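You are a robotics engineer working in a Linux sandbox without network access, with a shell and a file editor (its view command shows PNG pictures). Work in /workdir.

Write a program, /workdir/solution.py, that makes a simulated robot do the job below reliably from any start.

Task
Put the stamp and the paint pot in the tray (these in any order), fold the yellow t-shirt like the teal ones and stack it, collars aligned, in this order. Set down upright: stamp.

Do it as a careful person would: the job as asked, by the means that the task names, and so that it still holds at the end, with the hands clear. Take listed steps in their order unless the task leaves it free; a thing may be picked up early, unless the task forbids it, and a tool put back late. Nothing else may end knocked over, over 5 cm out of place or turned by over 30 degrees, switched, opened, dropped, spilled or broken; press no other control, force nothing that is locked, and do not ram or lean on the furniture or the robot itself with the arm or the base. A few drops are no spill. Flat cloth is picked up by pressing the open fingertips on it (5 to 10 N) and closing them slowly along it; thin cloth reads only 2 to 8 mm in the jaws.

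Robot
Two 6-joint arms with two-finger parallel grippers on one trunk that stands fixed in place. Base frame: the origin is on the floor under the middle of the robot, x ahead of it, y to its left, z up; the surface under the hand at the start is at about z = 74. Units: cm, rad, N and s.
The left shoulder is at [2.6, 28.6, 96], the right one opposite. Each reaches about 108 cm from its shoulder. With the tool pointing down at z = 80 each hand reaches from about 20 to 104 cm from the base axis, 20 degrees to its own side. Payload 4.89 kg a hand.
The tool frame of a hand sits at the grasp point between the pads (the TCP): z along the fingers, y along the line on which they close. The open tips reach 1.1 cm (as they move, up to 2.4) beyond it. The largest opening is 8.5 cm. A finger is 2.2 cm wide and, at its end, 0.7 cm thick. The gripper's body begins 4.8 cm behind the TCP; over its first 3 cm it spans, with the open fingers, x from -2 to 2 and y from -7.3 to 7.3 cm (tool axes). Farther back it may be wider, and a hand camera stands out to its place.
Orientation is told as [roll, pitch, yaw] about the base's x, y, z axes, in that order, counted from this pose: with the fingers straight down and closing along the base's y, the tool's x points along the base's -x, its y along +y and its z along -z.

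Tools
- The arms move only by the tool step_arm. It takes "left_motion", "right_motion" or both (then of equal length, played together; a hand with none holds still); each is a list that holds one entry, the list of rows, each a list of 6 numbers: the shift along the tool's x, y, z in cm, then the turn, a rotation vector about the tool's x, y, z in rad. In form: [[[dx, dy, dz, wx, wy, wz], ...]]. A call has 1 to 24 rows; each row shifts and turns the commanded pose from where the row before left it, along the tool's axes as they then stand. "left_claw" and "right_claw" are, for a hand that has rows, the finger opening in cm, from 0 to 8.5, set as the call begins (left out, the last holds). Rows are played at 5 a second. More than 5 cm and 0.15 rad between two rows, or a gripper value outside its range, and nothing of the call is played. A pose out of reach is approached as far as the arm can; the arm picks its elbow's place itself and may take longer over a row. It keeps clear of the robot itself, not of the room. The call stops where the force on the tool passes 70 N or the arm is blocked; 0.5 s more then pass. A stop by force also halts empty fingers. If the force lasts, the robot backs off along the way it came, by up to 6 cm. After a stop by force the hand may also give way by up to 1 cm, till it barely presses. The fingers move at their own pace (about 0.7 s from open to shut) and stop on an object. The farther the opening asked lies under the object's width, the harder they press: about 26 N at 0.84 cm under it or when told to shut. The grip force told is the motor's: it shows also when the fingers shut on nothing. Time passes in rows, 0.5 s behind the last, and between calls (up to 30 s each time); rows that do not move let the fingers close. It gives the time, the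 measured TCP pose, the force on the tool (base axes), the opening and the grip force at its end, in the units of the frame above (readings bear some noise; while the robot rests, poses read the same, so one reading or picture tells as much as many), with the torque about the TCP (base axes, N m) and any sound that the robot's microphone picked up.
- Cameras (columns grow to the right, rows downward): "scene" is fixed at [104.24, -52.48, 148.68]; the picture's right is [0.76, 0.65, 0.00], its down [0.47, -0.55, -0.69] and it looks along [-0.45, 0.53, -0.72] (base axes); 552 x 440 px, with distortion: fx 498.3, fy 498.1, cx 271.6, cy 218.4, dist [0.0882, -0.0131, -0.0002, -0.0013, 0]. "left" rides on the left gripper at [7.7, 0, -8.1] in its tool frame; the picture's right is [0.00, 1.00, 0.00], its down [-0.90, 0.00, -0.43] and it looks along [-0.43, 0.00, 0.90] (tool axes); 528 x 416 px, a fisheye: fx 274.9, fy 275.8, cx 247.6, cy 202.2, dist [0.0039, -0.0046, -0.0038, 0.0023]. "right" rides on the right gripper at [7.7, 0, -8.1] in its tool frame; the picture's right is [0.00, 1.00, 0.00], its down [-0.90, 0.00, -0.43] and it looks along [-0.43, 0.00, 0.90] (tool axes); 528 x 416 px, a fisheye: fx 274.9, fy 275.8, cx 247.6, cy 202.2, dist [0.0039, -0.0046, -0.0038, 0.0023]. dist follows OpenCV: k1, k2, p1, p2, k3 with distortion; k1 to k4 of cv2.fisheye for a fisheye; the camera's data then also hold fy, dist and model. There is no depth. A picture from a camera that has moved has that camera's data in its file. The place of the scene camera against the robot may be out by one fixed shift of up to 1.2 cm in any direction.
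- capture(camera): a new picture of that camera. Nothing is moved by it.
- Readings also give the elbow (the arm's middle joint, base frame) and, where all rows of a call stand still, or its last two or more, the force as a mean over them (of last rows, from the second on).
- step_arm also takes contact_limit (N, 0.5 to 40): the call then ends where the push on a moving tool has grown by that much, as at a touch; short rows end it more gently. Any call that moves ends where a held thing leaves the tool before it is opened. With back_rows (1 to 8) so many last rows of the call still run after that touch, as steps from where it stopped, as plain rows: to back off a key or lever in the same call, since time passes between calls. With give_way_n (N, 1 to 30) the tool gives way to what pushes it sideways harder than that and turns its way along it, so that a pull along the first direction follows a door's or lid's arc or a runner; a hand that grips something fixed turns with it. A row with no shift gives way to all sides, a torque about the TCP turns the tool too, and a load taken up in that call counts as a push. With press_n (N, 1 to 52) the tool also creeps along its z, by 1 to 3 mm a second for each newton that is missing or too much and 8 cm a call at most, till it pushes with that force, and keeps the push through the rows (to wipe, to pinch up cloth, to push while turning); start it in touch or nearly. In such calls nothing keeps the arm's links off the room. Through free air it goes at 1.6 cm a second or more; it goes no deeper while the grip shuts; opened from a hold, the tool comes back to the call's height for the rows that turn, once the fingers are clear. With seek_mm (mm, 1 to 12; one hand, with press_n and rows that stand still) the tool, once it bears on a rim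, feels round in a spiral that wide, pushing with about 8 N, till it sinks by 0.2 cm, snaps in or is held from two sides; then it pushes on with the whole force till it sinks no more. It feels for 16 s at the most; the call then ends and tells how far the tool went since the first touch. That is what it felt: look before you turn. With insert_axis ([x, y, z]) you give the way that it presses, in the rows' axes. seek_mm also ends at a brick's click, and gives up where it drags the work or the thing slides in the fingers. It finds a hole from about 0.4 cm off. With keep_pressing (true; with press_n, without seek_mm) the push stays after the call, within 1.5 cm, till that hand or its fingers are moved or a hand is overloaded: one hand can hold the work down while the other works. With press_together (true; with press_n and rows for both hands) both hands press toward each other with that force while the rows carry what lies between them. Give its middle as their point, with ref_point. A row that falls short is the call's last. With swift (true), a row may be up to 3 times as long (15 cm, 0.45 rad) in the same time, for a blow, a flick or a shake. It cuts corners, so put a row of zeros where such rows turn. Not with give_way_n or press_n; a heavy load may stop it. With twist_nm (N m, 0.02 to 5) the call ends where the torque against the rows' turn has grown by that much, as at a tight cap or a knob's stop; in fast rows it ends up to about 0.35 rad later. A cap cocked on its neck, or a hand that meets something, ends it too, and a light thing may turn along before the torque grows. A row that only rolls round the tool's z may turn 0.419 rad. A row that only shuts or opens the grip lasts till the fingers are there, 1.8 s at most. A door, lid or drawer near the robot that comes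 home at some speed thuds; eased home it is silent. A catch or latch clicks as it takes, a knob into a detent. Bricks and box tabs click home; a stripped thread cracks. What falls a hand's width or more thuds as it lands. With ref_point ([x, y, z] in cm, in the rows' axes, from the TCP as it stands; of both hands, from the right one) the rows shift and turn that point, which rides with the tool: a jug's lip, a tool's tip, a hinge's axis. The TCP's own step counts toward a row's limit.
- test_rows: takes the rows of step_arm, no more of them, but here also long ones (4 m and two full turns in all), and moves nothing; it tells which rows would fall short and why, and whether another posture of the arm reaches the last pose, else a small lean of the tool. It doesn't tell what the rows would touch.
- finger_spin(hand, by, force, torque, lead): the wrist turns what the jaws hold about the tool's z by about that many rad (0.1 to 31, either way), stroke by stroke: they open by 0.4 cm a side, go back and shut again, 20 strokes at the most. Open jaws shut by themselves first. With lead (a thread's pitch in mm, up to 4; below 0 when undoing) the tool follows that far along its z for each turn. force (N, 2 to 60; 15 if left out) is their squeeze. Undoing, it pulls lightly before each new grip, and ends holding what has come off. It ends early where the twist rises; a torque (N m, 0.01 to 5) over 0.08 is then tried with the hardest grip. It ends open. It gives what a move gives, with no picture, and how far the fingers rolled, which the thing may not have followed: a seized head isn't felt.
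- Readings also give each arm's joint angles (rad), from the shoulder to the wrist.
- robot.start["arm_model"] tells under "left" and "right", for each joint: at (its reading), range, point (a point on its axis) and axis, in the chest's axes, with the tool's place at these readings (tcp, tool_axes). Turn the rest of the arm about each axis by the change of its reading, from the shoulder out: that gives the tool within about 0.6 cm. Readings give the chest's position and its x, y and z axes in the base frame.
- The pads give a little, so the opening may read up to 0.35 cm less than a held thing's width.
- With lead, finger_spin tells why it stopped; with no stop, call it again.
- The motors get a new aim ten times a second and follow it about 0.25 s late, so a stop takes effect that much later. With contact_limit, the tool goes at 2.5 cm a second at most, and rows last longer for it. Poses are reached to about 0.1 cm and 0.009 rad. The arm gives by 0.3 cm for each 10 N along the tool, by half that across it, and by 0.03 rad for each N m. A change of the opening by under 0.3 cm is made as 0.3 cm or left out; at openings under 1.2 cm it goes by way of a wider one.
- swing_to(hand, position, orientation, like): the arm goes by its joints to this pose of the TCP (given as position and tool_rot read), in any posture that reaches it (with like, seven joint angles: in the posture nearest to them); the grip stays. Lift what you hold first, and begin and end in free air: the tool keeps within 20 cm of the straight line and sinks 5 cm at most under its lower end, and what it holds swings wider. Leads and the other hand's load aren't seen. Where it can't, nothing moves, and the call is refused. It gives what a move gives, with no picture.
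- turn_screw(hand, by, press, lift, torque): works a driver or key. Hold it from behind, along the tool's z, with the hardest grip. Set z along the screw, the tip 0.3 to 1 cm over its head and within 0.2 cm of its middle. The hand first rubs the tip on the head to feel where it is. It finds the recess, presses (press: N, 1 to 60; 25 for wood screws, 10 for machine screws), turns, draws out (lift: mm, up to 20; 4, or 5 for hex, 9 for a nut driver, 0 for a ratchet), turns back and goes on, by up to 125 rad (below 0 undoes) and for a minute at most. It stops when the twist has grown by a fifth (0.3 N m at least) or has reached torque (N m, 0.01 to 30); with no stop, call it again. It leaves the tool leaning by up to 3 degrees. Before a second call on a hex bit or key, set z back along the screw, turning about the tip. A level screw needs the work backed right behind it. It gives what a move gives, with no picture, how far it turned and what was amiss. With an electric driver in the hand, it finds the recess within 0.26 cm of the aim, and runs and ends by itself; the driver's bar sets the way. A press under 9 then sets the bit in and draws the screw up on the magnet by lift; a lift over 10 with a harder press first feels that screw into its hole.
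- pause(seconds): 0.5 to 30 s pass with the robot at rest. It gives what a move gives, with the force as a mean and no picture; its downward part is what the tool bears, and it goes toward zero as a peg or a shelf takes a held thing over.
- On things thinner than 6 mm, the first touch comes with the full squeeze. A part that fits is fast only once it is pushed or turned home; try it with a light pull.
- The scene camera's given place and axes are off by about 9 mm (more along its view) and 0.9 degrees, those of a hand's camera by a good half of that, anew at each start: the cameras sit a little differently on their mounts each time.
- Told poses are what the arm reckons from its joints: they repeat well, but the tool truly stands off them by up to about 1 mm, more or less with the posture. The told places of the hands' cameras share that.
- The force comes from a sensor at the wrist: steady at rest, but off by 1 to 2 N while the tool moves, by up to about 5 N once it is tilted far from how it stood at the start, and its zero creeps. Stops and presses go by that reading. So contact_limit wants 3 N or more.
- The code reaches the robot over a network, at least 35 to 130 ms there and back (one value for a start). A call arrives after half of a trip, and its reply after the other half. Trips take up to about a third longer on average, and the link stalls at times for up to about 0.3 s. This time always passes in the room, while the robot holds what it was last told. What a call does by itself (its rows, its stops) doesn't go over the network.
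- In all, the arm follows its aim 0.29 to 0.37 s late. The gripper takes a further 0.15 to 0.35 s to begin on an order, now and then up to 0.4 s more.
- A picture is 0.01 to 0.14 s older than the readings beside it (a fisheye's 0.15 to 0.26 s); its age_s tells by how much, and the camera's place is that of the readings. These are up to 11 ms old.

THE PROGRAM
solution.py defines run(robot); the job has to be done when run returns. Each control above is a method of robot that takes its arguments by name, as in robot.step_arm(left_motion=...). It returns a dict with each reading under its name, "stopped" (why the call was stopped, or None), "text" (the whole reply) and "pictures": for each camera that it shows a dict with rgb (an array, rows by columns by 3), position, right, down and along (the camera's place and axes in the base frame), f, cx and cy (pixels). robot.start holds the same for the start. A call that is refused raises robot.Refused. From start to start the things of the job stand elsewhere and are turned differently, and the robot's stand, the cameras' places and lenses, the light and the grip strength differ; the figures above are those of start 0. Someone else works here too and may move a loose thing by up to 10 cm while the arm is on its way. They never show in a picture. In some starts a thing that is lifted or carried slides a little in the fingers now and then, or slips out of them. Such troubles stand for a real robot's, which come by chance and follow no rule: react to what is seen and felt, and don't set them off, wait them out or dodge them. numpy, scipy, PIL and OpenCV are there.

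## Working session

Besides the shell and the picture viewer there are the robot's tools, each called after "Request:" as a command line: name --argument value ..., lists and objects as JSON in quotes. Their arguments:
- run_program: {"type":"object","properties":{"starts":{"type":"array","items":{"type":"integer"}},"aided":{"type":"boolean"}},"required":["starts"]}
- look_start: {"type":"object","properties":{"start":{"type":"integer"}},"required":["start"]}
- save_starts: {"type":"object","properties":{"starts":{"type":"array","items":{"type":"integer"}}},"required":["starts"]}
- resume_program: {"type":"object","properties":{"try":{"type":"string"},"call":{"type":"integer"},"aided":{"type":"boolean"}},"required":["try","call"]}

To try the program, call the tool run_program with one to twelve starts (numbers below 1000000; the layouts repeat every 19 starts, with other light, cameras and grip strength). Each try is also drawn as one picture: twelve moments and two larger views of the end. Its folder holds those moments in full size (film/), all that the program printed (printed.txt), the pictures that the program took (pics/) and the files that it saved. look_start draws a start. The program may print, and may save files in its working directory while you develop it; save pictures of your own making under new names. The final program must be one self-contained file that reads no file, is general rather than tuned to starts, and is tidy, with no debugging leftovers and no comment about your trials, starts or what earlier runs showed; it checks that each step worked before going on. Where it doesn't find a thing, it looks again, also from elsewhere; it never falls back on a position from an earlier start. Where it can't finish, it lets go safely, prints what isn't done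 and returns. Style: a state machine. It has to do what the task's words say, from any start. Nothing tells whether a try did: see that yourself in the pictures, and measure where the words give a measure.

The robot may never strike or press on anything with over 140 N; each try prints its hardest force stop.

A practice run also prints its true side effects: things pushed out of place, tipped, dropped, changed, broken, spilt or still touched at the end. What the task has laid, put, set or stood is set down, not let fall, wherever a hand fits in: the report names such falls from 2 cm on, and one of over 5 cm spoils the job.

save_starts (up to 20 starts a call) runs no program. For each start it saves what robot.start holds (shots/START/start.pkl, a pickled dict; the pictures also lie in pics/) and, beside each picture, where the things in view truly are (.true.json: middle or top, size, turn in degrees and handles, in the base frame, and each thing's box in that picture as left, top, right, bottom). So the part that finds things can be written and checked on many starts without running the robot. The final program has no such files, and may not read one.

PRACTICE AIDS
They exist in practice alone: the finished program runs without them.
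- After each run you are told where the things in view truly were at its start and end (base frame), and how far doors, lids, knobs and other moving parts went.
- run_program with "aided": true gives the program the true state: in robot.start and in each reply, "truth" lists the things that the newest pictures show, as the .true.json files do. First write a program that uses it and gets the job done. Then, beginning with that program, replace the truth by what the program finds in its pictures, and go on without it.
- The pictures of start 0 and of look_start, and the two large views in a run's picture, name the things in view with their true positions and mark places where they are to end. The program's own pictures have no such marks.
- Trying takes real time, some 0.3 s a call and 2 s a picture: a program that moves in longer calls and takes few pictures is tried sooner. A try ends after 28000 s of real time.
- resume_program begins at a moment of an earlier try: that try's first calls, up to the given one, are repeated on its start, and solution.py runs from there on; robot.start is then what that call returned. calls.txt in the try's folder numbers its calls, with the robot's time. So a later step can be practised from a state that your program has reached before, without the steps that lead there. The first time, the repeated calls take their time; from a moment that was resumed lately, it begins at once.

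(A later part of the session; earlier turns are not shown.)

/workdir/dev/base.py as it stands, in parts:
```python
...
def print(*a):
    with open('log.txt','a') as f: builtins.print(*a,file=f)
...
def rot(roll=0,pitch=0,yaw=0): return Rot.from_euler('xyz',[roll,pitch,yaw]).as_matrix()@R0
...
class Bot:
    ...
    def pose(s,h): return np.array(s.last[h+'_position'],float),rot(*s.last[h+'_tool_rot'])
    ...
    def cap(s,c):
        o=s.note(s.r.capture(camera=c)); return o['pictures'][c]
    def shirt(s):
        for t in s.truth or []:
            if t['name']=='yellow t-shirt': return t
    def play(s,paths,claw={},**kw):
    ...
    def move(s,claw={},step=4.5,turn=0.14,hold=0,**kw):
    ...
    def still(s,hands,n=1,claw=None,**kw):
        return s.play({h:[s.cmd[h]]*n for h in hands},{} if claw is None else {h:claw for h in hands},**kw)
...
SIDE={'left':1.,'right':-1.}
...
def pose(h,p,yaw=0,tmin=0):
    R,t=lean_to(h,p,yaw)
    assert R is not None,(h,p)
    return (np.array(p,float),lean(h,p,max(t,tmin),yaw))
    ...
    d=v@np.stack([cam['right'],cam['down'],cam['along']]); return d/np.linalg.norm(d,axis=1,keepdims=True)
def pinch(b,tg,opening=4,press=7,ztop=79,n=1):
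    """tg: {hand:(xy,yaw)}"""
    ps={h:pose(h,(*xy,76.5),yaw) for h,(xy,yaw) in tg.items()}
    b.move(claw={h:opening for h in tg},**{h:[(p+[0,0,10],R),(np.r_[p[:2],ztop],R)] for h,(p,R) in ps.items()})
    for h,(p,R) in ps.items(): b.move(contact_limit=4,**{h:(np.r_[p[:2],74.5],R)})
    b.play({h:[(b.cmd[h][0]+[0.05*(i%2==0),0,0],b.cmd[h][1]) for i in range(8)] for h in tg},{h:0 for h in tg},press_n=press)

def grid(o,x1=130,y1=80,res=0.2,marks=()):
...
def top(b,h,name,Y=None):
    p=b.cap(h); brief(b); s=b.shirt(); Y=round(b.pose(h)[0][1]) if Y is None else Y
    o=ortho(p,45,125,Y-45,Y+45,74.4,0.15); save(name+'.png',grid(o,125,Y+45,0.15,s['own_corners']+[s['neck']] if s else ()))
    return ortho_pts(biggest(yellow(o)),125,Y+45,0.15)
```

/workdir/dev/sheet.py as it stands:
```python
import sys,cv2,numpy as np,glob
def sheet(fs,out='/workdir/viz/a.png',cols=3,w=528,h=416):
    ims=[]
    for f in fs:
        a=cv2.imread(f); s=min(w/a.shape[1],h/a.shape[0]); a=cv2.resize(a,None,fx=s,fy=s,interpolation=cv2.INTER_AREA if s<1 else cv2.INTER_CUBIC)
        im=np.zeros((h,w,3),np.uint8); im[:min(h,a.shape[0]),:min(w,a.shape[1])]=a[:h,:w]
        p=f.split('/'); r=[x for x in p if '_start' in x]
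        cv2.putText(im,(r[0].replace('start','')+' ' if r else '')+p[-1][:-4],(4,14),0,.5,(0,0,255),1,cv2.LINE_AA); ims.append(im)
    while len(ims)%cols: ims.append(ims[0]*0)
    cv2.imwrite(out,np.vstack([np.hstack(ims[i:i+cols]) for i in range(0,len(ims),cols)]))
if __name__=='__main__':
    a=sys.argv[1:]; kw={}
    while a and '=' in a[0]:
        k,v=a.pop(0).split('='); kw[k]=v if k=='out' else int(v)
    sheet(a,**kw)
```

View /workdir/viz/a.png

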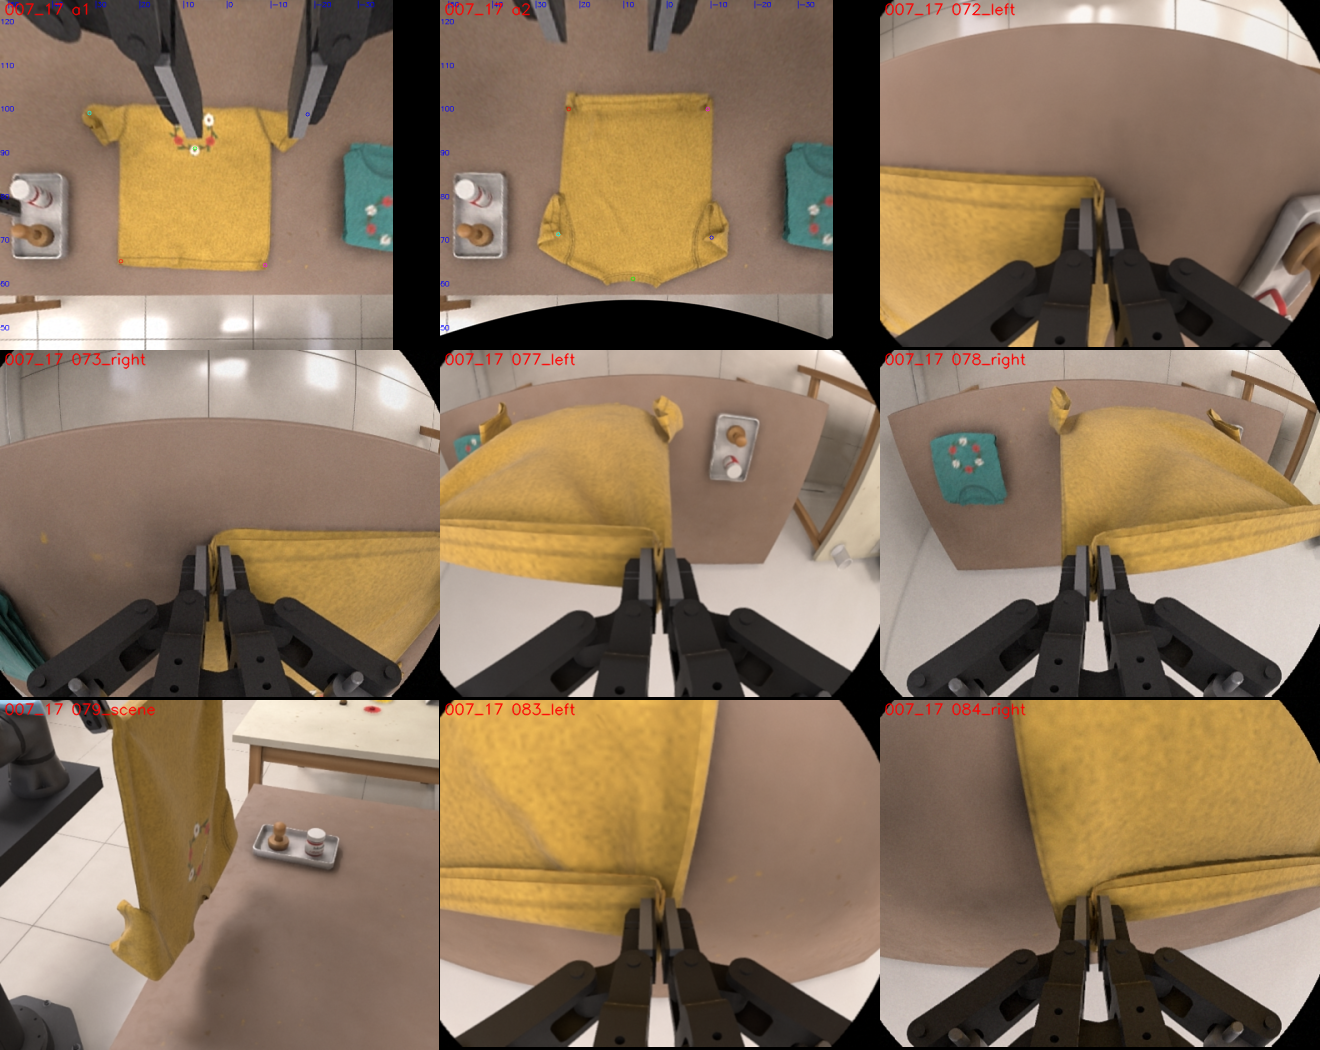

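```bash
cd /workdir; python3 - <<'E'
s=open('dev/base.py').read()
s=s.replace("""    for h,(p,R) in ps.items(): b.move(contact_limit=4,**{h:(np.r_[p[:2],74.5],R)})
    b.play({h:[(b.cmd[h][0]+[0.05*(i%2==0),0,0],b.cmd[h][1]) for i in range(8)] for h in tg},{h:0 for h in tg},press_n=press)
""","""    b.still(list(tg),3,None,press_n=press)
    b.still(list(tg),1,0,press_n=press)
""").replace("ztop=79,n=1","ztop=76.9,n=1")
s+='''
def arc(p,q,hgt,n=6,zend=None):
    p=np.array(p,float); q=np.array(q,float)
    return [p+(q-p)*(1-np.cos(t))/2+[0,0,hgt*np.sin(t)] for t in np.linspace(0,np.pi,n+1)[1:]]
def lookout(b,name,Y,X=70):
    b.move(left=[(b.pose('left')[0]+[0,0,9],None),pose('left',(70,Y+32,105))],right=[(b.pose('right')[0]+[0,0,9],None),pose('right',(X,Y-2,120),0,0.1)])
    b.still(['left','right'],1,8.5)
    return top(b,'right',name,Y)
'''
open('dev/base.py','w').write(s)
E
cat > /tmp/e.py <<'E'
def run(robot):
    b=Bot(robot); Y=7
    b.move(left=pose('left',(96,30,78.5),0,0.3))
    b.still(['left'],1,4)
    b.move(left=[pose('left',(94,28,92),0,.3),pose('left',(70,26,100))],right=pose('right',(68,-6,118)))
    cs={'left': np.array([65. , 24.7]), 'right': np.array([63.8, -8.6])}
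    yw={h:-SIDE[h]*np.pi/2 for h in SIDE}
    pinch(b,{h:(cs[h]+[1.0,-SIDE[h]*1.2],yw[h]) for h in SIDE})
    for c in('left','right'): b.cap(c)
    w=(b.pose('left')[0][1]-b.pose('right')[0][1])/2
    b.move(**{h:[pose(h,(x,Y+SIDE[h]*w,z),yw[h],.3*(z>100)) for x,z in((72,100),(70,124),(48,120),(48,88),(70,83),(103,79))] for h in SIDE})
    for c in('left','right'): b.cap(c)
    b.move(**{h:((104,Y+SIDE[h]*w,77.3),None) for h in SIDE})
    b.still(['left','right'],1,2.5)
    b.move(**{h:((105.5,Y+SIDE[h]*w,78),None) for h in SIDE})
    P=lookout(b,'a1',Y)
E
cat dev/base.py /tmp/e.py > solution.py
```

```text
(no output)
```

Request:
resume_program --try "005_start17" --call 43 --aided true

```text
start 17: the program ran to its end; ended at 121 s after 18 calls; force stops 0; side effects: none; picture: runs/008_start17/film.png
truly, at the start (base frame, cm): stamp middle [74.1, 12.0, 77.1], turned 46.0 degrees; tray top [76.0, 42.0, 74.4], turned -90.0 degrees; paint pot middle [85.6, 12.4, 76.7], turned 37.0 degrees; yellow t-shirt middle [80.4, -4.4, 77.0], its own corners (two of the hem, then the upper outer ends) [[72.8, -2.0, 74.2], [79.2, -7.2, 74.5], [78.8, -12.9, 74.1], [75.4, 4.8, 74.1]], the middle of its top edge [90.2, -7.4, 74.9], 18% lying open; tray middle [76.0, 42.0, 75.1], turned -90.0 degrees; folded teal t-shirt middle [79.5, -36.1, 77.1], turned -94.0 degrees; folded teal t-shirt middle [80.4, -37.3, 75.0], turned -97.0 degrees
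truly, at the end (base frame, cm): stamp middle [71.7, 42.0, 77.5], turned 46.0 degrees; tray top [76.0, 42.0, 74.4], turned -90.0 degrees; paint pot middle [80.3, 42.1, 77.1], turned 42.0 degrees; yellow t-shirt middle [83.0, 5.5, 74.4], its own corners (two of the hem, then the upper outer ends) [[107.3, 23.4, 75.2], [108.3, -8.5, 75.6], [71.2, -12.9, 76.7], [69.5, 22.5, 75.8]], the middle of its top edge [61.1, 4.4, 74.2], 94% lying open; tray middle [76.0, 42.0, 75.1], turned -90.0 degrees
```

```bash
cd /workdir; d=$(ls -d runs/* | tail -1); cat $d/log.txt; tail -1 $d/calls.txt; python3 dev/sheet.py w=440 h=400 $d/a*.png $(ls $d/pics/*.png | tail -5)
```

```text
  [92.5 +0.9s real 3.3] l [96.03, 29.94, 78.62] F[-0.3, -0.7, 1.1] gap 0.43 gf 8.8 
  [93.9 +1.4s real 4.4] l [96.03, 29.92, 78.49] F[0.1, -0.5, 1.0] gap 4.06 gf 0.1 
  [96.5 +2.6s real 2.4] l [70.05, 25.87, 100.0] F[0.3, -0.1, 0.6] gap 4.06 gf 0.0 r [68.06, -5.98, 118.02] F[0.1, 0.2, 0.1] gap 4.02 gf 0.0 
  [100.2 +3.7s real 2.9] l [66.08, 23.35, 76.98] F[-0.4, -0.3, 0.5] gap 4.06 gf 0.1 r [64.77, -7.33, 77.04] F[0.0, -0.1, 0.7] gap 4.02 gf 0.2 
  [101.5 +1.3s real 3.7] l [66.07, 23.37, 76.43] F[-0.7, 0.1, 4.8] gap 4.1 gf 0.1 r [64.79, -7.33, 76.48] F[-0.8, 0.3, 5.4] gap 4.02 gf 0.2 
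  [103.2 +1.7s real 7.8] l [66.21, 23.34, 76.61] F[1.3, -0.2, 7.9] gap 0.27 gf 36.5 r [64.9, -7.29, 76.61] F[1.0, -0.2, 7.2] gap 0.27 gf 35.4 
  [108.7 +5.5s real 23.5] l [47.87, 22.43, 91.77] F[-0.2, -0.1, 0.3] gap 0.27 gf 35.6 r [47.94, -8.4, 91.72] F[-0.2, -0.1, 0.5] gap 0.27 gf 35.8 
  [112.6 +3.9s real 18.9] l [102.81, 22.2, 78.48] F[-0.7, -0.8, 1.0] gap 0.27 gf 35.3 r [102.9, -8.34, 78.3] F[-0.2, 0.3, 0.3] gap 0.23 gf 35.6 
  [113.7 +1.1s real 4.3] l [103.78, 22.21, 76.81] F[-0.7, -0.6, 1.8] gap 0.27 gf 36.3 r [103.83, -8.28, 76.73] F[-0.2, -0.2, 2.3] gap 0.23 gf 36.0 
  [115.0 +1.3s real 4.7] l [103.77, 22.21, 77.04] F[-0.5, -0.4, 4.2] gap 2.5 gf 0.0 r [103.85, -8.28, 76.77] F[-0.9, 0.2, 3.7] gap 2.54 gf 0.1 
  [116.0 +1.0s real 3.8] l [105.15, 22.25, 77.44] F[-0.3, -0.4, 1.0] gap 2.5 gf 0.0 r [105.26, -8.32, 77.35] F[-0.3, 0.0, 2.0] gap 2.46 gf 0.1 
  [119.5 +3.5s real 8.1] l [70.0, 38.98, 104.7] F[0.5, -0.5, 0.1] gap 2.5 gf 0.0 r [70.16, 4.9, 119.54] F[0.1, -0.2, 0.1] gap 2.46 gf 0.0 
  [121.3 +1.8s real 1.2] l [70.1, 38.93, 104.72] F[-0.3, 0.0, -0.1] gap 8.5 gf 0.0 r [70.21, 4.86, 119.58] F[-0.2, 0.0, 0.3] gap 8.46 gf 0.1 
   shirt {'centre': [83.0, 5.5, 74.4], 'own_corners': [[107.3, 23.4, 75.2], [108.3, -8.5, 75.6], [71.2, -12.9, 76.7], [69.5, 22.5, 75.8]], 'neck': [61.1, 4.4, 74.2], 'lies_open': 0.94, 'top_z': 77.0}
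61 121.3 s capture
```

View /workdir/viz/a.png

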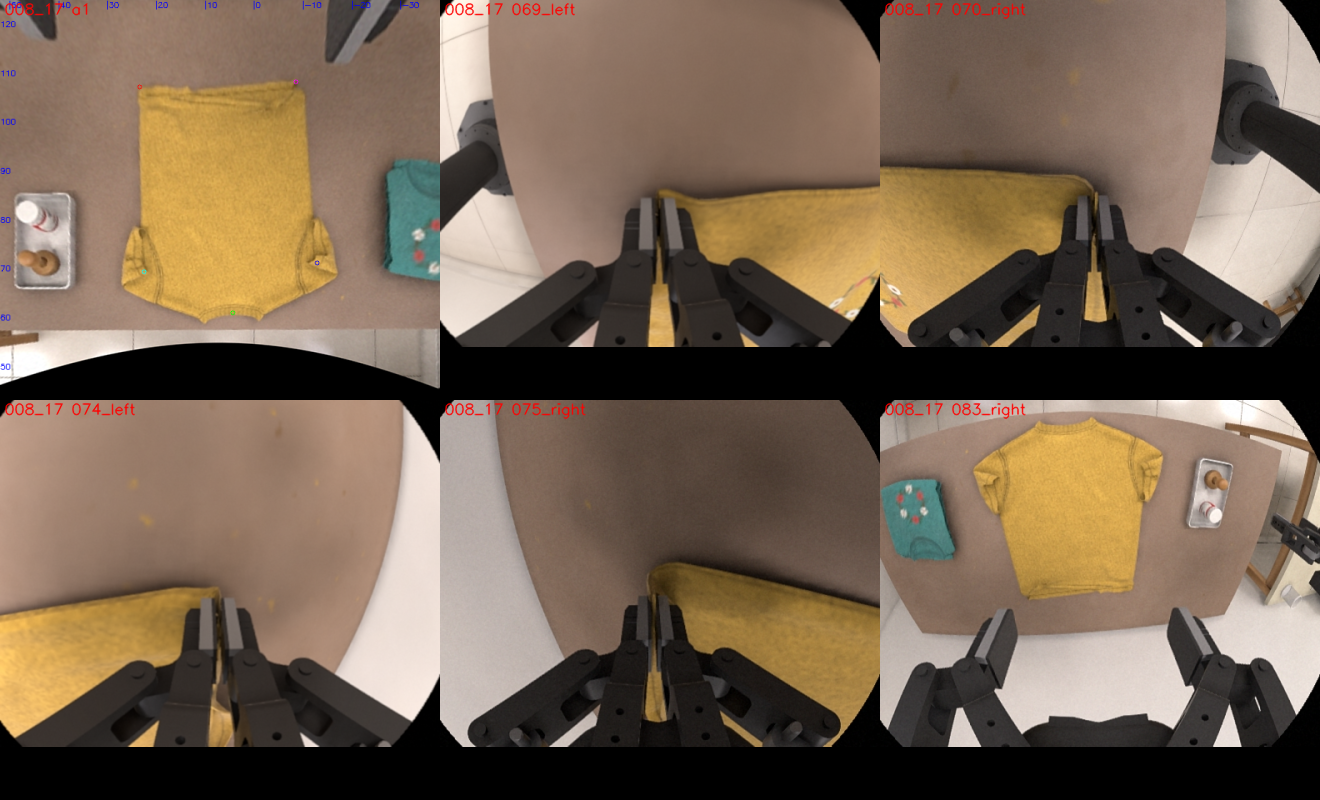

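```bash
cd /workdir; cat > /tmp/e.py <<'E'
def run(robot):
    b=Bot(robot); Y=6
    o=np.array([60.3,4.4]); u=np.array([1,0.058]); v=np.array([-0.058,1])
    W=lambda a,l,z=None: o+u*a+v*l if z is None else np.r_[o+u*a+v*l,z]
    pinch(b,{h:(W(10.5,SIDE[h]*20.3),0) for h in SIDE})
    b.move(**{h:[(W(10.5,SIDE[h]*20,78),None),(W(4.5,SIDE[h]*20,78),None)] for h in SIDE},step=2)
    o=o-u*6
    for h in SIDE:
        s=SIDE[h]; b.move(step=3,**{h:[(p,None) for p in arc(W(10.5,s*20,77.5),W(10.5,s*1.5,77.5),7)]})
        b.still([h],1,3); b.move(**{h:[(W(10.5,s*0.5,82),None),(W(10.5,s*22,92),None)]})
    P=lookout(b,'a1',Y)
    cs={h:P[np.argmax(P@[1,SIDE[h]])] for h in SIDE}; print(cs)
    pinch(b,{h:(cs[h]+[-2.0,-SIDE[h]*1.0],0) for h in SIDE})
    for h in SIDE:
        s=SIDE[h]; p=b.cmd[h][0]; q=W((p[:2]-o)@u+0.5,s*5.5,77.5)
        b.move(step=3,**{h:[pose(h,p) for p in arc(p,q,5)]})
        b.still([h],1,3); b.move(**{h:[pose(h,q+[0,-s,5]),pose(h,q+[-6,s*20,12])]})
    P=lookout(b,'a2',Y)
E
cat dev/base.py /tmp/e.py > solution.py
```

```text
(no output)
```

Request:
resume_program --try "008_start17" --call 61 --aided true

```text
start 17: the program ran to its end; ended at 172 s after 25 calls; force stops 0; side effects: none; picture: runs/009_start17/film.png
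truly, at the start (base frame, cm): stamp middle [74.1, 12.0, 77.1], turned 46.0 degrees; tray top [76.0, 42.0, 74.4], turned -90.0 degrees; paint pot middle [85.6, 12.4, 76.7], turned 37.0 degrees; yellow t-shirt middle [80.4, -4.4, 77.0], its own corners (two of the hem, then the upper outer ends) [[72.8, -2.0, 74.2], [79.2, -7.2, 74.5], [78.8, -12.9, 74.1], [75.4, 4.8, 74.1]], the middle of its top edge [90.2, -7.4, 74.9], 18% lying open; tray middle [76.0, 42.0, 75.1], turned -90.0 degrees; folded teal t-shirt middle [79.5, -36.1, 77.1], turned -94.0 degrees; folded teal t-shirt middle [80.4, -37.3, 75.0], turned -97.0 degrees
truly, at the end (base frame, cm): stamp middle [71.7, 42.0, 77.5], turned 46.0 degrees; tray top [76.0, 42.0, 74.4], turned -90.0 degrees; paint pot middle [80.3, 42.1, 77.1], turned 42.0 degrees; yellow t-shirt middle [77.0, 5.2, 74.7], its own corners (two of the hem, then the upper outer ends) [[100.4, 12.1, 77.2], [99.5, 1.9, 76.7], [64.0, 4.0, 75.2], [65.1, 6.1, 74.7]], the middle of its top edge [56.1, 4.4, 72.2], 56% lying open; tray middle [76.0, 42.0, 75.1], turned -90.0 degrees
```

```bash
cd /workdir; d=$(ls -d runs/* | tail -1); cut -c1-170 $d/log.txt; tail -1 $d/calls.txt; python3 dev/sheet.py cols=2 w=600 h=533 $d/a*.png
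```

```text
  [124.4 +3.1s real 3.5] l [69.63, 25.23, 77.0] F[-0.2, 0.2, 1.2] gap 4.02 gf 0.0 r [72.05, -15.17, 76.92] F[-0.3, -0.1, 1.2] gap 4.1 gf 0.1 
  [125.7 +1.3s real 6.2] l [69.67, 25.23, 76.65] F[-0.5, 0.6, 4.7] gap 4.02 gf 0.3 r [72.07, -15.17, 76.67] F[-0.4, -0.4, 4.6] gap 4.1 gf 0.7 
  [127.3 +1.6s real 9.3] l [69.71, 25.17, 76.81] F[1.2, -1.6, 6.6] gap 0.35 gf 35.6 r [72.16, -15.09, 76.84] F[0.5, 1.7, 7.8] gap 0.39 gf 35.2 
  [129.0 +1.7s real 8.6] l [63.52, 24.79, 77.71] F[0.3, -0.6, 0.3] gap 0.35 gf 35.6 r [65.88, -15.46, 77.7] F[0.5, 0.2, 0.5] gap 0.35 gf 35.4 
  [132.1 +3.1s real 14.7] l [64.55, 6.24, 77.3] F[0.3, 0.9, 3.2] gap 0.35 gf 36.3 
  [133.7 +1.6s real 7.8] l [64.55, 6.29, 77.14] F[0.3, -0.5, 0.5] gap 3.04 gf 0.1 
  [136.0 +2.3s real 10.7] l [63.46, 26.73, 91.73] F[0.2, -0.4, 0.4] gap 3.04 gf 0.1 
  [139.0 +3.0s real 16.1] r [64.8, 3.06, 77.27] F[0.2, -0.7, 3.0] gap 0.35 gf 36.1 
  [140.3 +1.3s real 5.6] r [64.79, 3.03, 77.15] F[-0.1, -0.1, 0.8] gap 2.96 gf 0.1 
  [142.5 +2.2s real 5.7] r [66.03, -17.42, 91.67] F[-0.2, 0.4, 0.4] gap 2.96 gf 0.0 
  [145.0 +2.5s real 1.2] l [70.07, 37.95, 104.75] F[0.1, -0.1, 0.5] gap 3.04 gf 0.0 r [70.09, 4.06, 119.59] F[0.5, -0.2, 0.2] gap 2.96 gf 0.2 
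  [146.8 +1.8s real 1.3] l [70.08, 37.97, 104.73] F[-0.2, 0.3, 0.1] gap 8.5 gf 0.0 r [70.13, 4.08, 119.62] F[0.0, 0.0, -0.2] gap 8.5 gf 0.1 
   shirt {'centre': [76.7, 5.3, 74.7], 'own_corners': [[98.3, 23.8, 74.7], [99.4, -8.8, 75.5], [63.9, 3.9, 75.2], [64.6, 5.9, 74.7]], 'neck': [56.3, 4.3, 72.0], 'lies_ope
{'left': array([98.45, 22.8 ]), 'right': array([99.2, -8.7])}
  [150.3 +3.5s real 3.1] l [96.3, 21.83, 76.51] F[-1.4, 0.0, 5.7] gap 4.02 gf 1.0 r [97.2, -7.79, 76.72] F[-1.6, -0.6, 7.7] gap 4.06 gf 1.3 
  [151.5 +1.2s real 4.2] l [96.28, 21.82, 76.5] F[-0.9, -0.4, 5.6] gap 4.02 gf 0.7 r [97.19, -7.81, 76.71] F[-0.7, -0.4, 7.6] gap 4.06 gf 1.0 
  [154.0 +2.5s real 11.8] l [96.32, 21.69, 76.7] F[-0.4, -1.6, 7.5] gap 0.23 gf 35.9 r [97.11, -7.77, 76.88] F[1.0, 0.1, 6.8] gap 0.35 gf 36.1 
  [156.0 +2.0s real 10.1] l [97.51, 12.23, 77.14] F[-0.2, 0.1, 2.8] gap 0.23 gf 35.9 
  [157.4 +1.4s real 6.9] l [97.48, 12.24, 77.06] F[-0.7, -0.8, 1.5] gap 3.04 gf 0.1 
  [159.8 +2.4s real 10.8] l [91.51, 32.21, 89.23] F[0.1, -0.2, 0.1] gap 3.04 gf 0.1 
  [161.8 +2.0s real 8.9] r [97.3, 1.0, 77.26] F[-0.9, -0.8, 4.3] gap 0.35 gf 36.1 
  [163.5 +1.7s real 7.8] r [97.27, 1.03, 77.33] F[-0.1, 0.7, 1.6] gap 3.04 gf 0.1 
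  [165.8 +2.3s real 6.9] r [91.23, -18.93, 89.21] F[0.0, -0.2, 0.5] gap 3.04 gf 0.1 
  [169.4 +3.6s real 1.7] l [70.11, 37.95, 104.75] F[-0.1, 0.1, 0.4] gap 3.04 gf 0.0 r [70.33, 4.1, 119.69] F[0.1, -0.2, 0.5] gap 3.04 gf 0.0 
  [171.9 +2.5s real 1.0] l [69.99, 38.0, 104.73] F[0.2, 0.2, 0.3] gap 8.5 gf 0.1 r [70.34, 4.08, 119.69] F[0.3, 0.1, 0.1] gap 8.5 gf 0.1 
   shirt {'centre': [77.0, 5.2, 74.7], 'own_corners': [[100.4, 12.1, 77.2], [99.5, 1.9, 76.7], [64.0, 4.0, 75.2], [65.1, 6.1, 74.7]], 'neck': [56.1, 4.4, 72.2], 'lies_ope
86 172.0 s capture
```

View /workdir/viz/a.png

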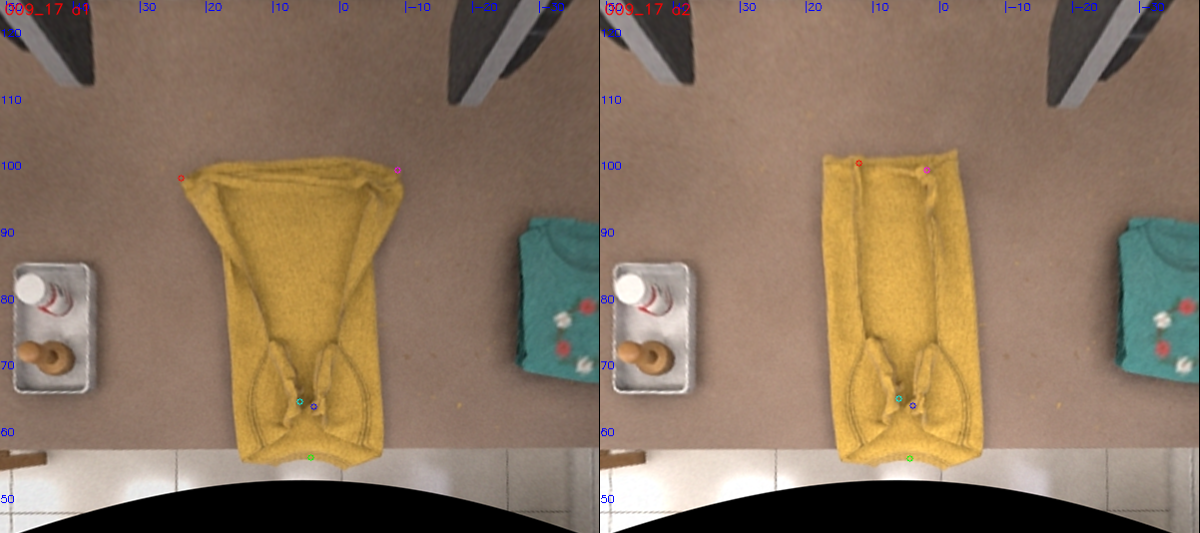

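```bash
cd /workdir; cat > /tmp/e.py <<'E'
def run(robot):
    b=Bot(robot); Y=6
    o=np.array([55.0,4.7]); u=np.array([1,0.058]); v=np.array([-0.058,1])
    W=lambda a,l,z=None: o+u*a+v*l if z is None else np.r_[o+u*a+v*l,z]
    yw={h:-SIDE[h]*np.pi/2 for h in SIDE}
    b.move(claw={h:0 for h in SIDE},**{h:[pose(h,W(34,SIDE[h]*8.5,z),yw[h],0.3) for z in(88,77.6)] for h in SIDE})
    b.still(list(SIDE),3,press_n=4)
    b.move(press_n=4,step=1.5,**{h:(b.cmd[h][0]+np.r_[u*7,0],None) for h in SIDE})
    b.move(left=[(b.pose('left')[0]+[0,0,9],None),pose('left',(66,Y+25,100),yw['left'])],right=[(b.pose('right')[0]+[0,0,9],None),pose('right',(70,Y-2,120),0,0.1)],claw={h:8.5 for h in SIDE})
    P=top(b,'right','a1',Y)
    A=(P-o)@u; a0=np.percentile(A,0.3); a1=np.percentile(A,99); print(a0,a1); o=o+u*a0
    b.move(right=pose('right',(66,Y-14,100),yw['right']))
    pinch(b,{h:(W(2.2,SIDE[h]*8.3),yw[h]+0.058) for h in SIDE},opening=5,ztop=77.2)
    for c in SIDE: b.cap(c)
    L=a1-a0
    b.move(step=3,**{h:[(W(2.2,SIDE[h]*8.3,78.5),None),(W(-17,SIDE[h]*8.3,78.5),None)] for h in SIDE})
    o=o-u*19.2
    b.move(step=4,**{h:[(p,Rot.from_rotvec([0,0.3*(i+1)/8,0]).as_matrix()@rot(0,0,yw[h]+0.058)) for i,p in enumerate(arc(W(2.2,SIDE[h]*8.3,78.5),W(L-1.2,SIDE[h]*8.3,77.8),16,8))] for h in SIDE})
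    b.still(list(SIDE),1,2.5)
    b.move(step=2,**{h:[(W(L+1.5,SIDE[h]*8.3,78.5),None),(W(L+1.5,SIDE[h]*8.3,86),None)] for h in SIDE})
    b.move(left=[pose('left',(66,Y+32,105),yw['left'])],right=[pose('right',(68,Y-2,112),0,0.1)],claw={h:8.5 for h in SIDE})
    P=top(b,'right','a2',Y)
    A=(P-o)@u; a0=np.percentile(A,0.3); a1=np.percentile(A,99); lat=np.mean(np.percentile((P-o)@v,[1,99])); print(a0,a1,lat,b.shirt())
    pinch(b,{'right':(W(a0+1.5,lat),yw['right']+0.058)},opening=6,ztop=77.6)
    b.cap('right')
    pile=[t for t in b.truth if 'teal' in t['name']]; c=np.array([79.5,-36.1]); ang=np.radians(-4); d=np.array([np.cos(ang),np.sin(ang)])
    R=rot(0,0,yw['right']+ang); G=lambda a,z:(np.r_[c+d*a,z],R)
    p=b.cmd['right'][0]
    b.move(right=[(p+[8,0,14],None),(p+[14,0,30],None),G(9,107)],left=[pose('left',(66,Y+15,105),0.8,0.9)])
    b.cap('left')
    b.move(right=[G(9,104),G(2,93),G(-6,85),G(-10.3,81.3)],step=2.5)
    b.cap('left')
    b.still(['right'],1,3)
    b.move(right=[G(-12.8,82),G(-12.8,90),pose('right',(70,-36,108),0,0.1)],left=pose('left',(66,Y+25,105),0,0),claw={'right':3})
    b.still(['right'],1,8.5)
    top(b,'right','a3',-30); print(b.shirt())
E
cat dev/base.py /tmp/e.py > solution.py
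```

```text
(no output)
```

Request:
resume_program --try "009_start17" --call 86 --aided true

```text
start 17: the program crashed; ended at 217 s after 23 calls; force stops 0; side effects: market tee is still touched; picture: runs/010_start17/film.png
truly, at the start (base frame, cm): stamp middle [74.1, 12.0, 77.1], turned 46.0 degrees; tray top [76.0, 42.0, 74.4], turned -90.0 degrees; paint pot middle [85.6, 12.4, 76.7], turned 37.0 degrees; yellow t-shirt middle [80.4, -4.4, 77.0], its own corners (two of the hem, then the upper outer ends) [[72.8, -2.0, 74.2], [79.2, -7.2, 74.5], [78.8, -12.9, 74.1], [75.4, 4.8, 74.1]], the middle of its top edge [90.2, -7.4, 74.9], 18% lying open; tray middle [76.0, 42.0, 75.1], turned -90.0 degrees; folded teal t-shirt middle [79.5, -36.1, 77.1], turned -94.0 degrees; folded teal t-shirt middle [80.4, -37.3, 75.0], turned -97.0 degrees
truly, at the end (base frame, cm): stamp middle [71.7, 42.0, 77.5], turned 46.0 degrees; tray top [76.0, 42.0, 74.4], turned -90.0 degrees; paint pot middle [80.3, 42.1, 77.1], turned 42.0 degrees; yellow t-shirt middle [83.7, 4.0, 83.0], its own corners (two of the hem, then the upper outer ends) [[73.4, 7.6, 78.0], [77.9, 2.7, 78.1], [90.6, 2.9, 76.0], [89.0, 4.7, 75.6]], the middle of its top edge [96.0, 2.7, 74.2], 21% lying open; tray middle [76.0, 42.0, 75.1], turned -90.0 degrees
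Traceback (most recent call last):
  File "solution.py", line 194, in run
    b.move(right=[(p+[8,0,14],None),(p+[14,0,30],None),G(9,107)],left=[pose('left',(66,Y+15,105),0.8,0.9)])
    ~~~~~~^^^^^^^^^^^^^^^^^^^^^^^^^^^^^^^^^^^^^^^^^^^^^^^^^^^^^^^^^^^^^^^^^^^^^^^^^^^^^^^^^^^^^^^^^^^^^^^^^
  File "solution.py", line 73, in move
    return s.play(paths,claw,**kw)
           ~~~~~~^^^^^^^^^^^^^^^^^
  File "solution.py", line 51, in play
    t=time.time(); t0=s.last['t']; o=s.note(s.r.step_arm(**a))
                                            ~~~~~~~~~~~~^^^^^
Refused: row 1 steps farther than a row can; nothing moved
```

```bash
cd /workdir; d=$(ls -d runs/* | tail -1); cut -c1-250 $d/log.txt; tail -1 $d/calls.txt; python3 dev/sheet.py cols=3 w=500 h=440 $d/a*.png $(ls $d/pics/*.png | tail -8|grep -v xx| sed -n '1,2p;5,8p')
```

```text
  [175.7 +3.7s real 4.9] l [88.54, 15.18, 77.64] F[0.0, -0.9, 1.3] gap 0.0 gf 29.1 r [89.49, -1.84, 77.72] F[-0.1, -0.4, 0.7] gap 0.0 gf 28.7 
  [177.0 +1.3s real 6.1] l [88.64, 15.2, 77.46] F[-0.4, -0.8, 1.3] gap 0.0 gf 29.0 r [89.68, -1.81, 77.23] F[-0.4, -0.3, 0.5] gap 0.0 gf 29.4 
  [178.6 +1.6s real 9.2] l [95.44, 15.61, 78.07] F[-0.6, -0.4, 1.3] gap 0.0 gf 28.7 r [96.62, -1.44, 77.01] F[-0.7, -0.4, 0.5] gap 0.0 gf 28.4 
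  [180.3 +1.7s real 5.0] l [95.49, 15.64, 87.08] F[-0.3, -0.6, 1.0] gap 8.5 gf 0.0 r [96.51, -1.5, 82.63] F[-0.2, 0.0, -0.1] gap 8.5 gf 0.1 
   SHORT ['left', 'right'] [array([ 66.,  31., 100.]), array([ 70.,   4., 120.])] 
   shirt {'centre': [80.0, 4.6, 74.7], 'own_corners': [[102.6, 13.1, 77.2], [102.8, 3.3, 75.6], [67.1, 2.5, 75.2], [68.0, 4.6, 74.7]], 'neck': [58.0, 2.5, 74.2], 'lies_open': 0.58, 'top_z': 77.5}
12.941702600000005 49.591214
  [183.7 +3.4s real 2.4] r [66.11, -7.95, 99.95] F[-0.2, -0.4, 0.4] gap 8.5 gf 0.2 
  [186.2 +2.5s real 3.5] l [69.61, 13.88, 77.05] F[0.3, 0.3, 0.9] gap 5.03 gf 0.0 r [70.74, -2.68, 77.14] F[-0.2, -0.2, 0.7] gap 5.03 gf 0.2 
  [187.4 +1.2s real 7.5] l [69.65, 13.87, 76.64] F[0.6, 0.2, 3.3] gap 5.03 gf 0.1 r [70.75, -2.71, 76.54] F[-0.5, 0.2, 3.8] gap 5.03 gf 0.9 
  [193.1 +5.7s real 42.2] l [69.65, 13.89, 76.83] F[-0.5, -0.1, 6.9] gap 0.43 gf 8.7 r [70.76, -2.69, 76.83] F[0.5, 1.5, 6.3] gap 0.66 gf 14.4 
  [196.4 +3.3s real 24.1] l [50.46, 12.76, 78.22] F[0.4, -0.6, 0.2] gap 0.39 gf 6.3 r [51.28, -3.84, 78.26] F[0.4, 0.5, 0.6] gap 0.66 gf 14.2 
  [199.9 +3.5s real 29.6] l [82.48, 14.67, 83.63] F[0.9, -1.0, 0.3] gap 0.39 gf 6.2 r [81.89, -2.11, 85.39] F[-0.1, 0.2, 0.1] gap 0.66 gf 14.3 
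   SHORT ['left', 'right'] [array([83.7, 14.7, 77.8]), array([84.7, -1.9, 77.8])] 
  [201.1 +1.2s real 8.7] l [82.48, 14.68, 83.6] F[0.5, 0.2, 0.1] gap 2.54 gf 0.0 r [81.88, -2.09, 85.36] F[-0.3, -0.1, 0.2] gap 2.5 gf 0.1 
  [202.0 +0.9s real 5.1] l [83.25, 14.72, 82.57] F[0.6, 0.1, 0.2] gap 2.54 gf 0.1 r [82.21, -2.15, 84.66] F[-0.1, -0.5, 1.0] gap 2.5 gf 0.0 
   SHORT ['left', 'right'] [array([86.4, 14.8, 86. ]), array([87.4, -1.8, 86. ])] 
  [205.2 +3.2s real 3.8] l [65.92, 37.87, 105.09] F[0.1, -0.8, 0.5] gap 8.5 gf 0.1 r [67.97, 3.94, 112.02] F[0.6, 0.0, 0.3] gap 8.5 gf 0.1 
   shirt {'centre': [79.9, 4.0, 75.8], 'own_corners': [[82.1, 10.3, 75.6], [81.4, 1.1, 75.3], [84.1, 3.6, 77.2], [84.6, 5.0, 76.6]], 'neck': [74.6, 2.7, 75.4], 'lies_open': 0.24, 'top_z': 80.5}
19.708179112453603 39.6905743124536 -1.662965999999999 {'name': 'yellow t-shirt', 'centre': [79.9, 4.0, 75.8], 'corners': [[85.4, 14.3, 78.8], [70.3, 15.4, 76.0], [69.8, -6.2, 75.6], [87.6, -6.5, 75.1]], 'top_z': 80.5, 'own_corners': [[82.1, 10.3, 75
  [208.9 +3.7s real 5.0] r [70.09, 3.94, 77.64] F[0.0, 0.0, 1.4] gap 6.04 gf 0.1 
  [210.1 +1.2s real 9.1] r [70.07, 3.93, 77.09] F[0.1, -0.3, 0.4] gap 6.04 gf 0.0 
  [212.0 +1.9s real 11.4] r [70.1, 3.97, 76.95] F[-1.3, -0.8, 8.1] gap 0.35 gf 35.7 
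  [217.0 +5.0s real 37.0] l [65.96, 20.84, 105.0] F[-0.3, -1.5, 1.8] gap 8.5 gf 0.0 r [81.26, 3.93, 99.08] F[0.0, 0.0, -0.1] gap 0.35 gf 35.6 
   SHORT ['right'] [array([ 85. ,  -4.2, 107. ])] 
108 217.0 s step_arm
```

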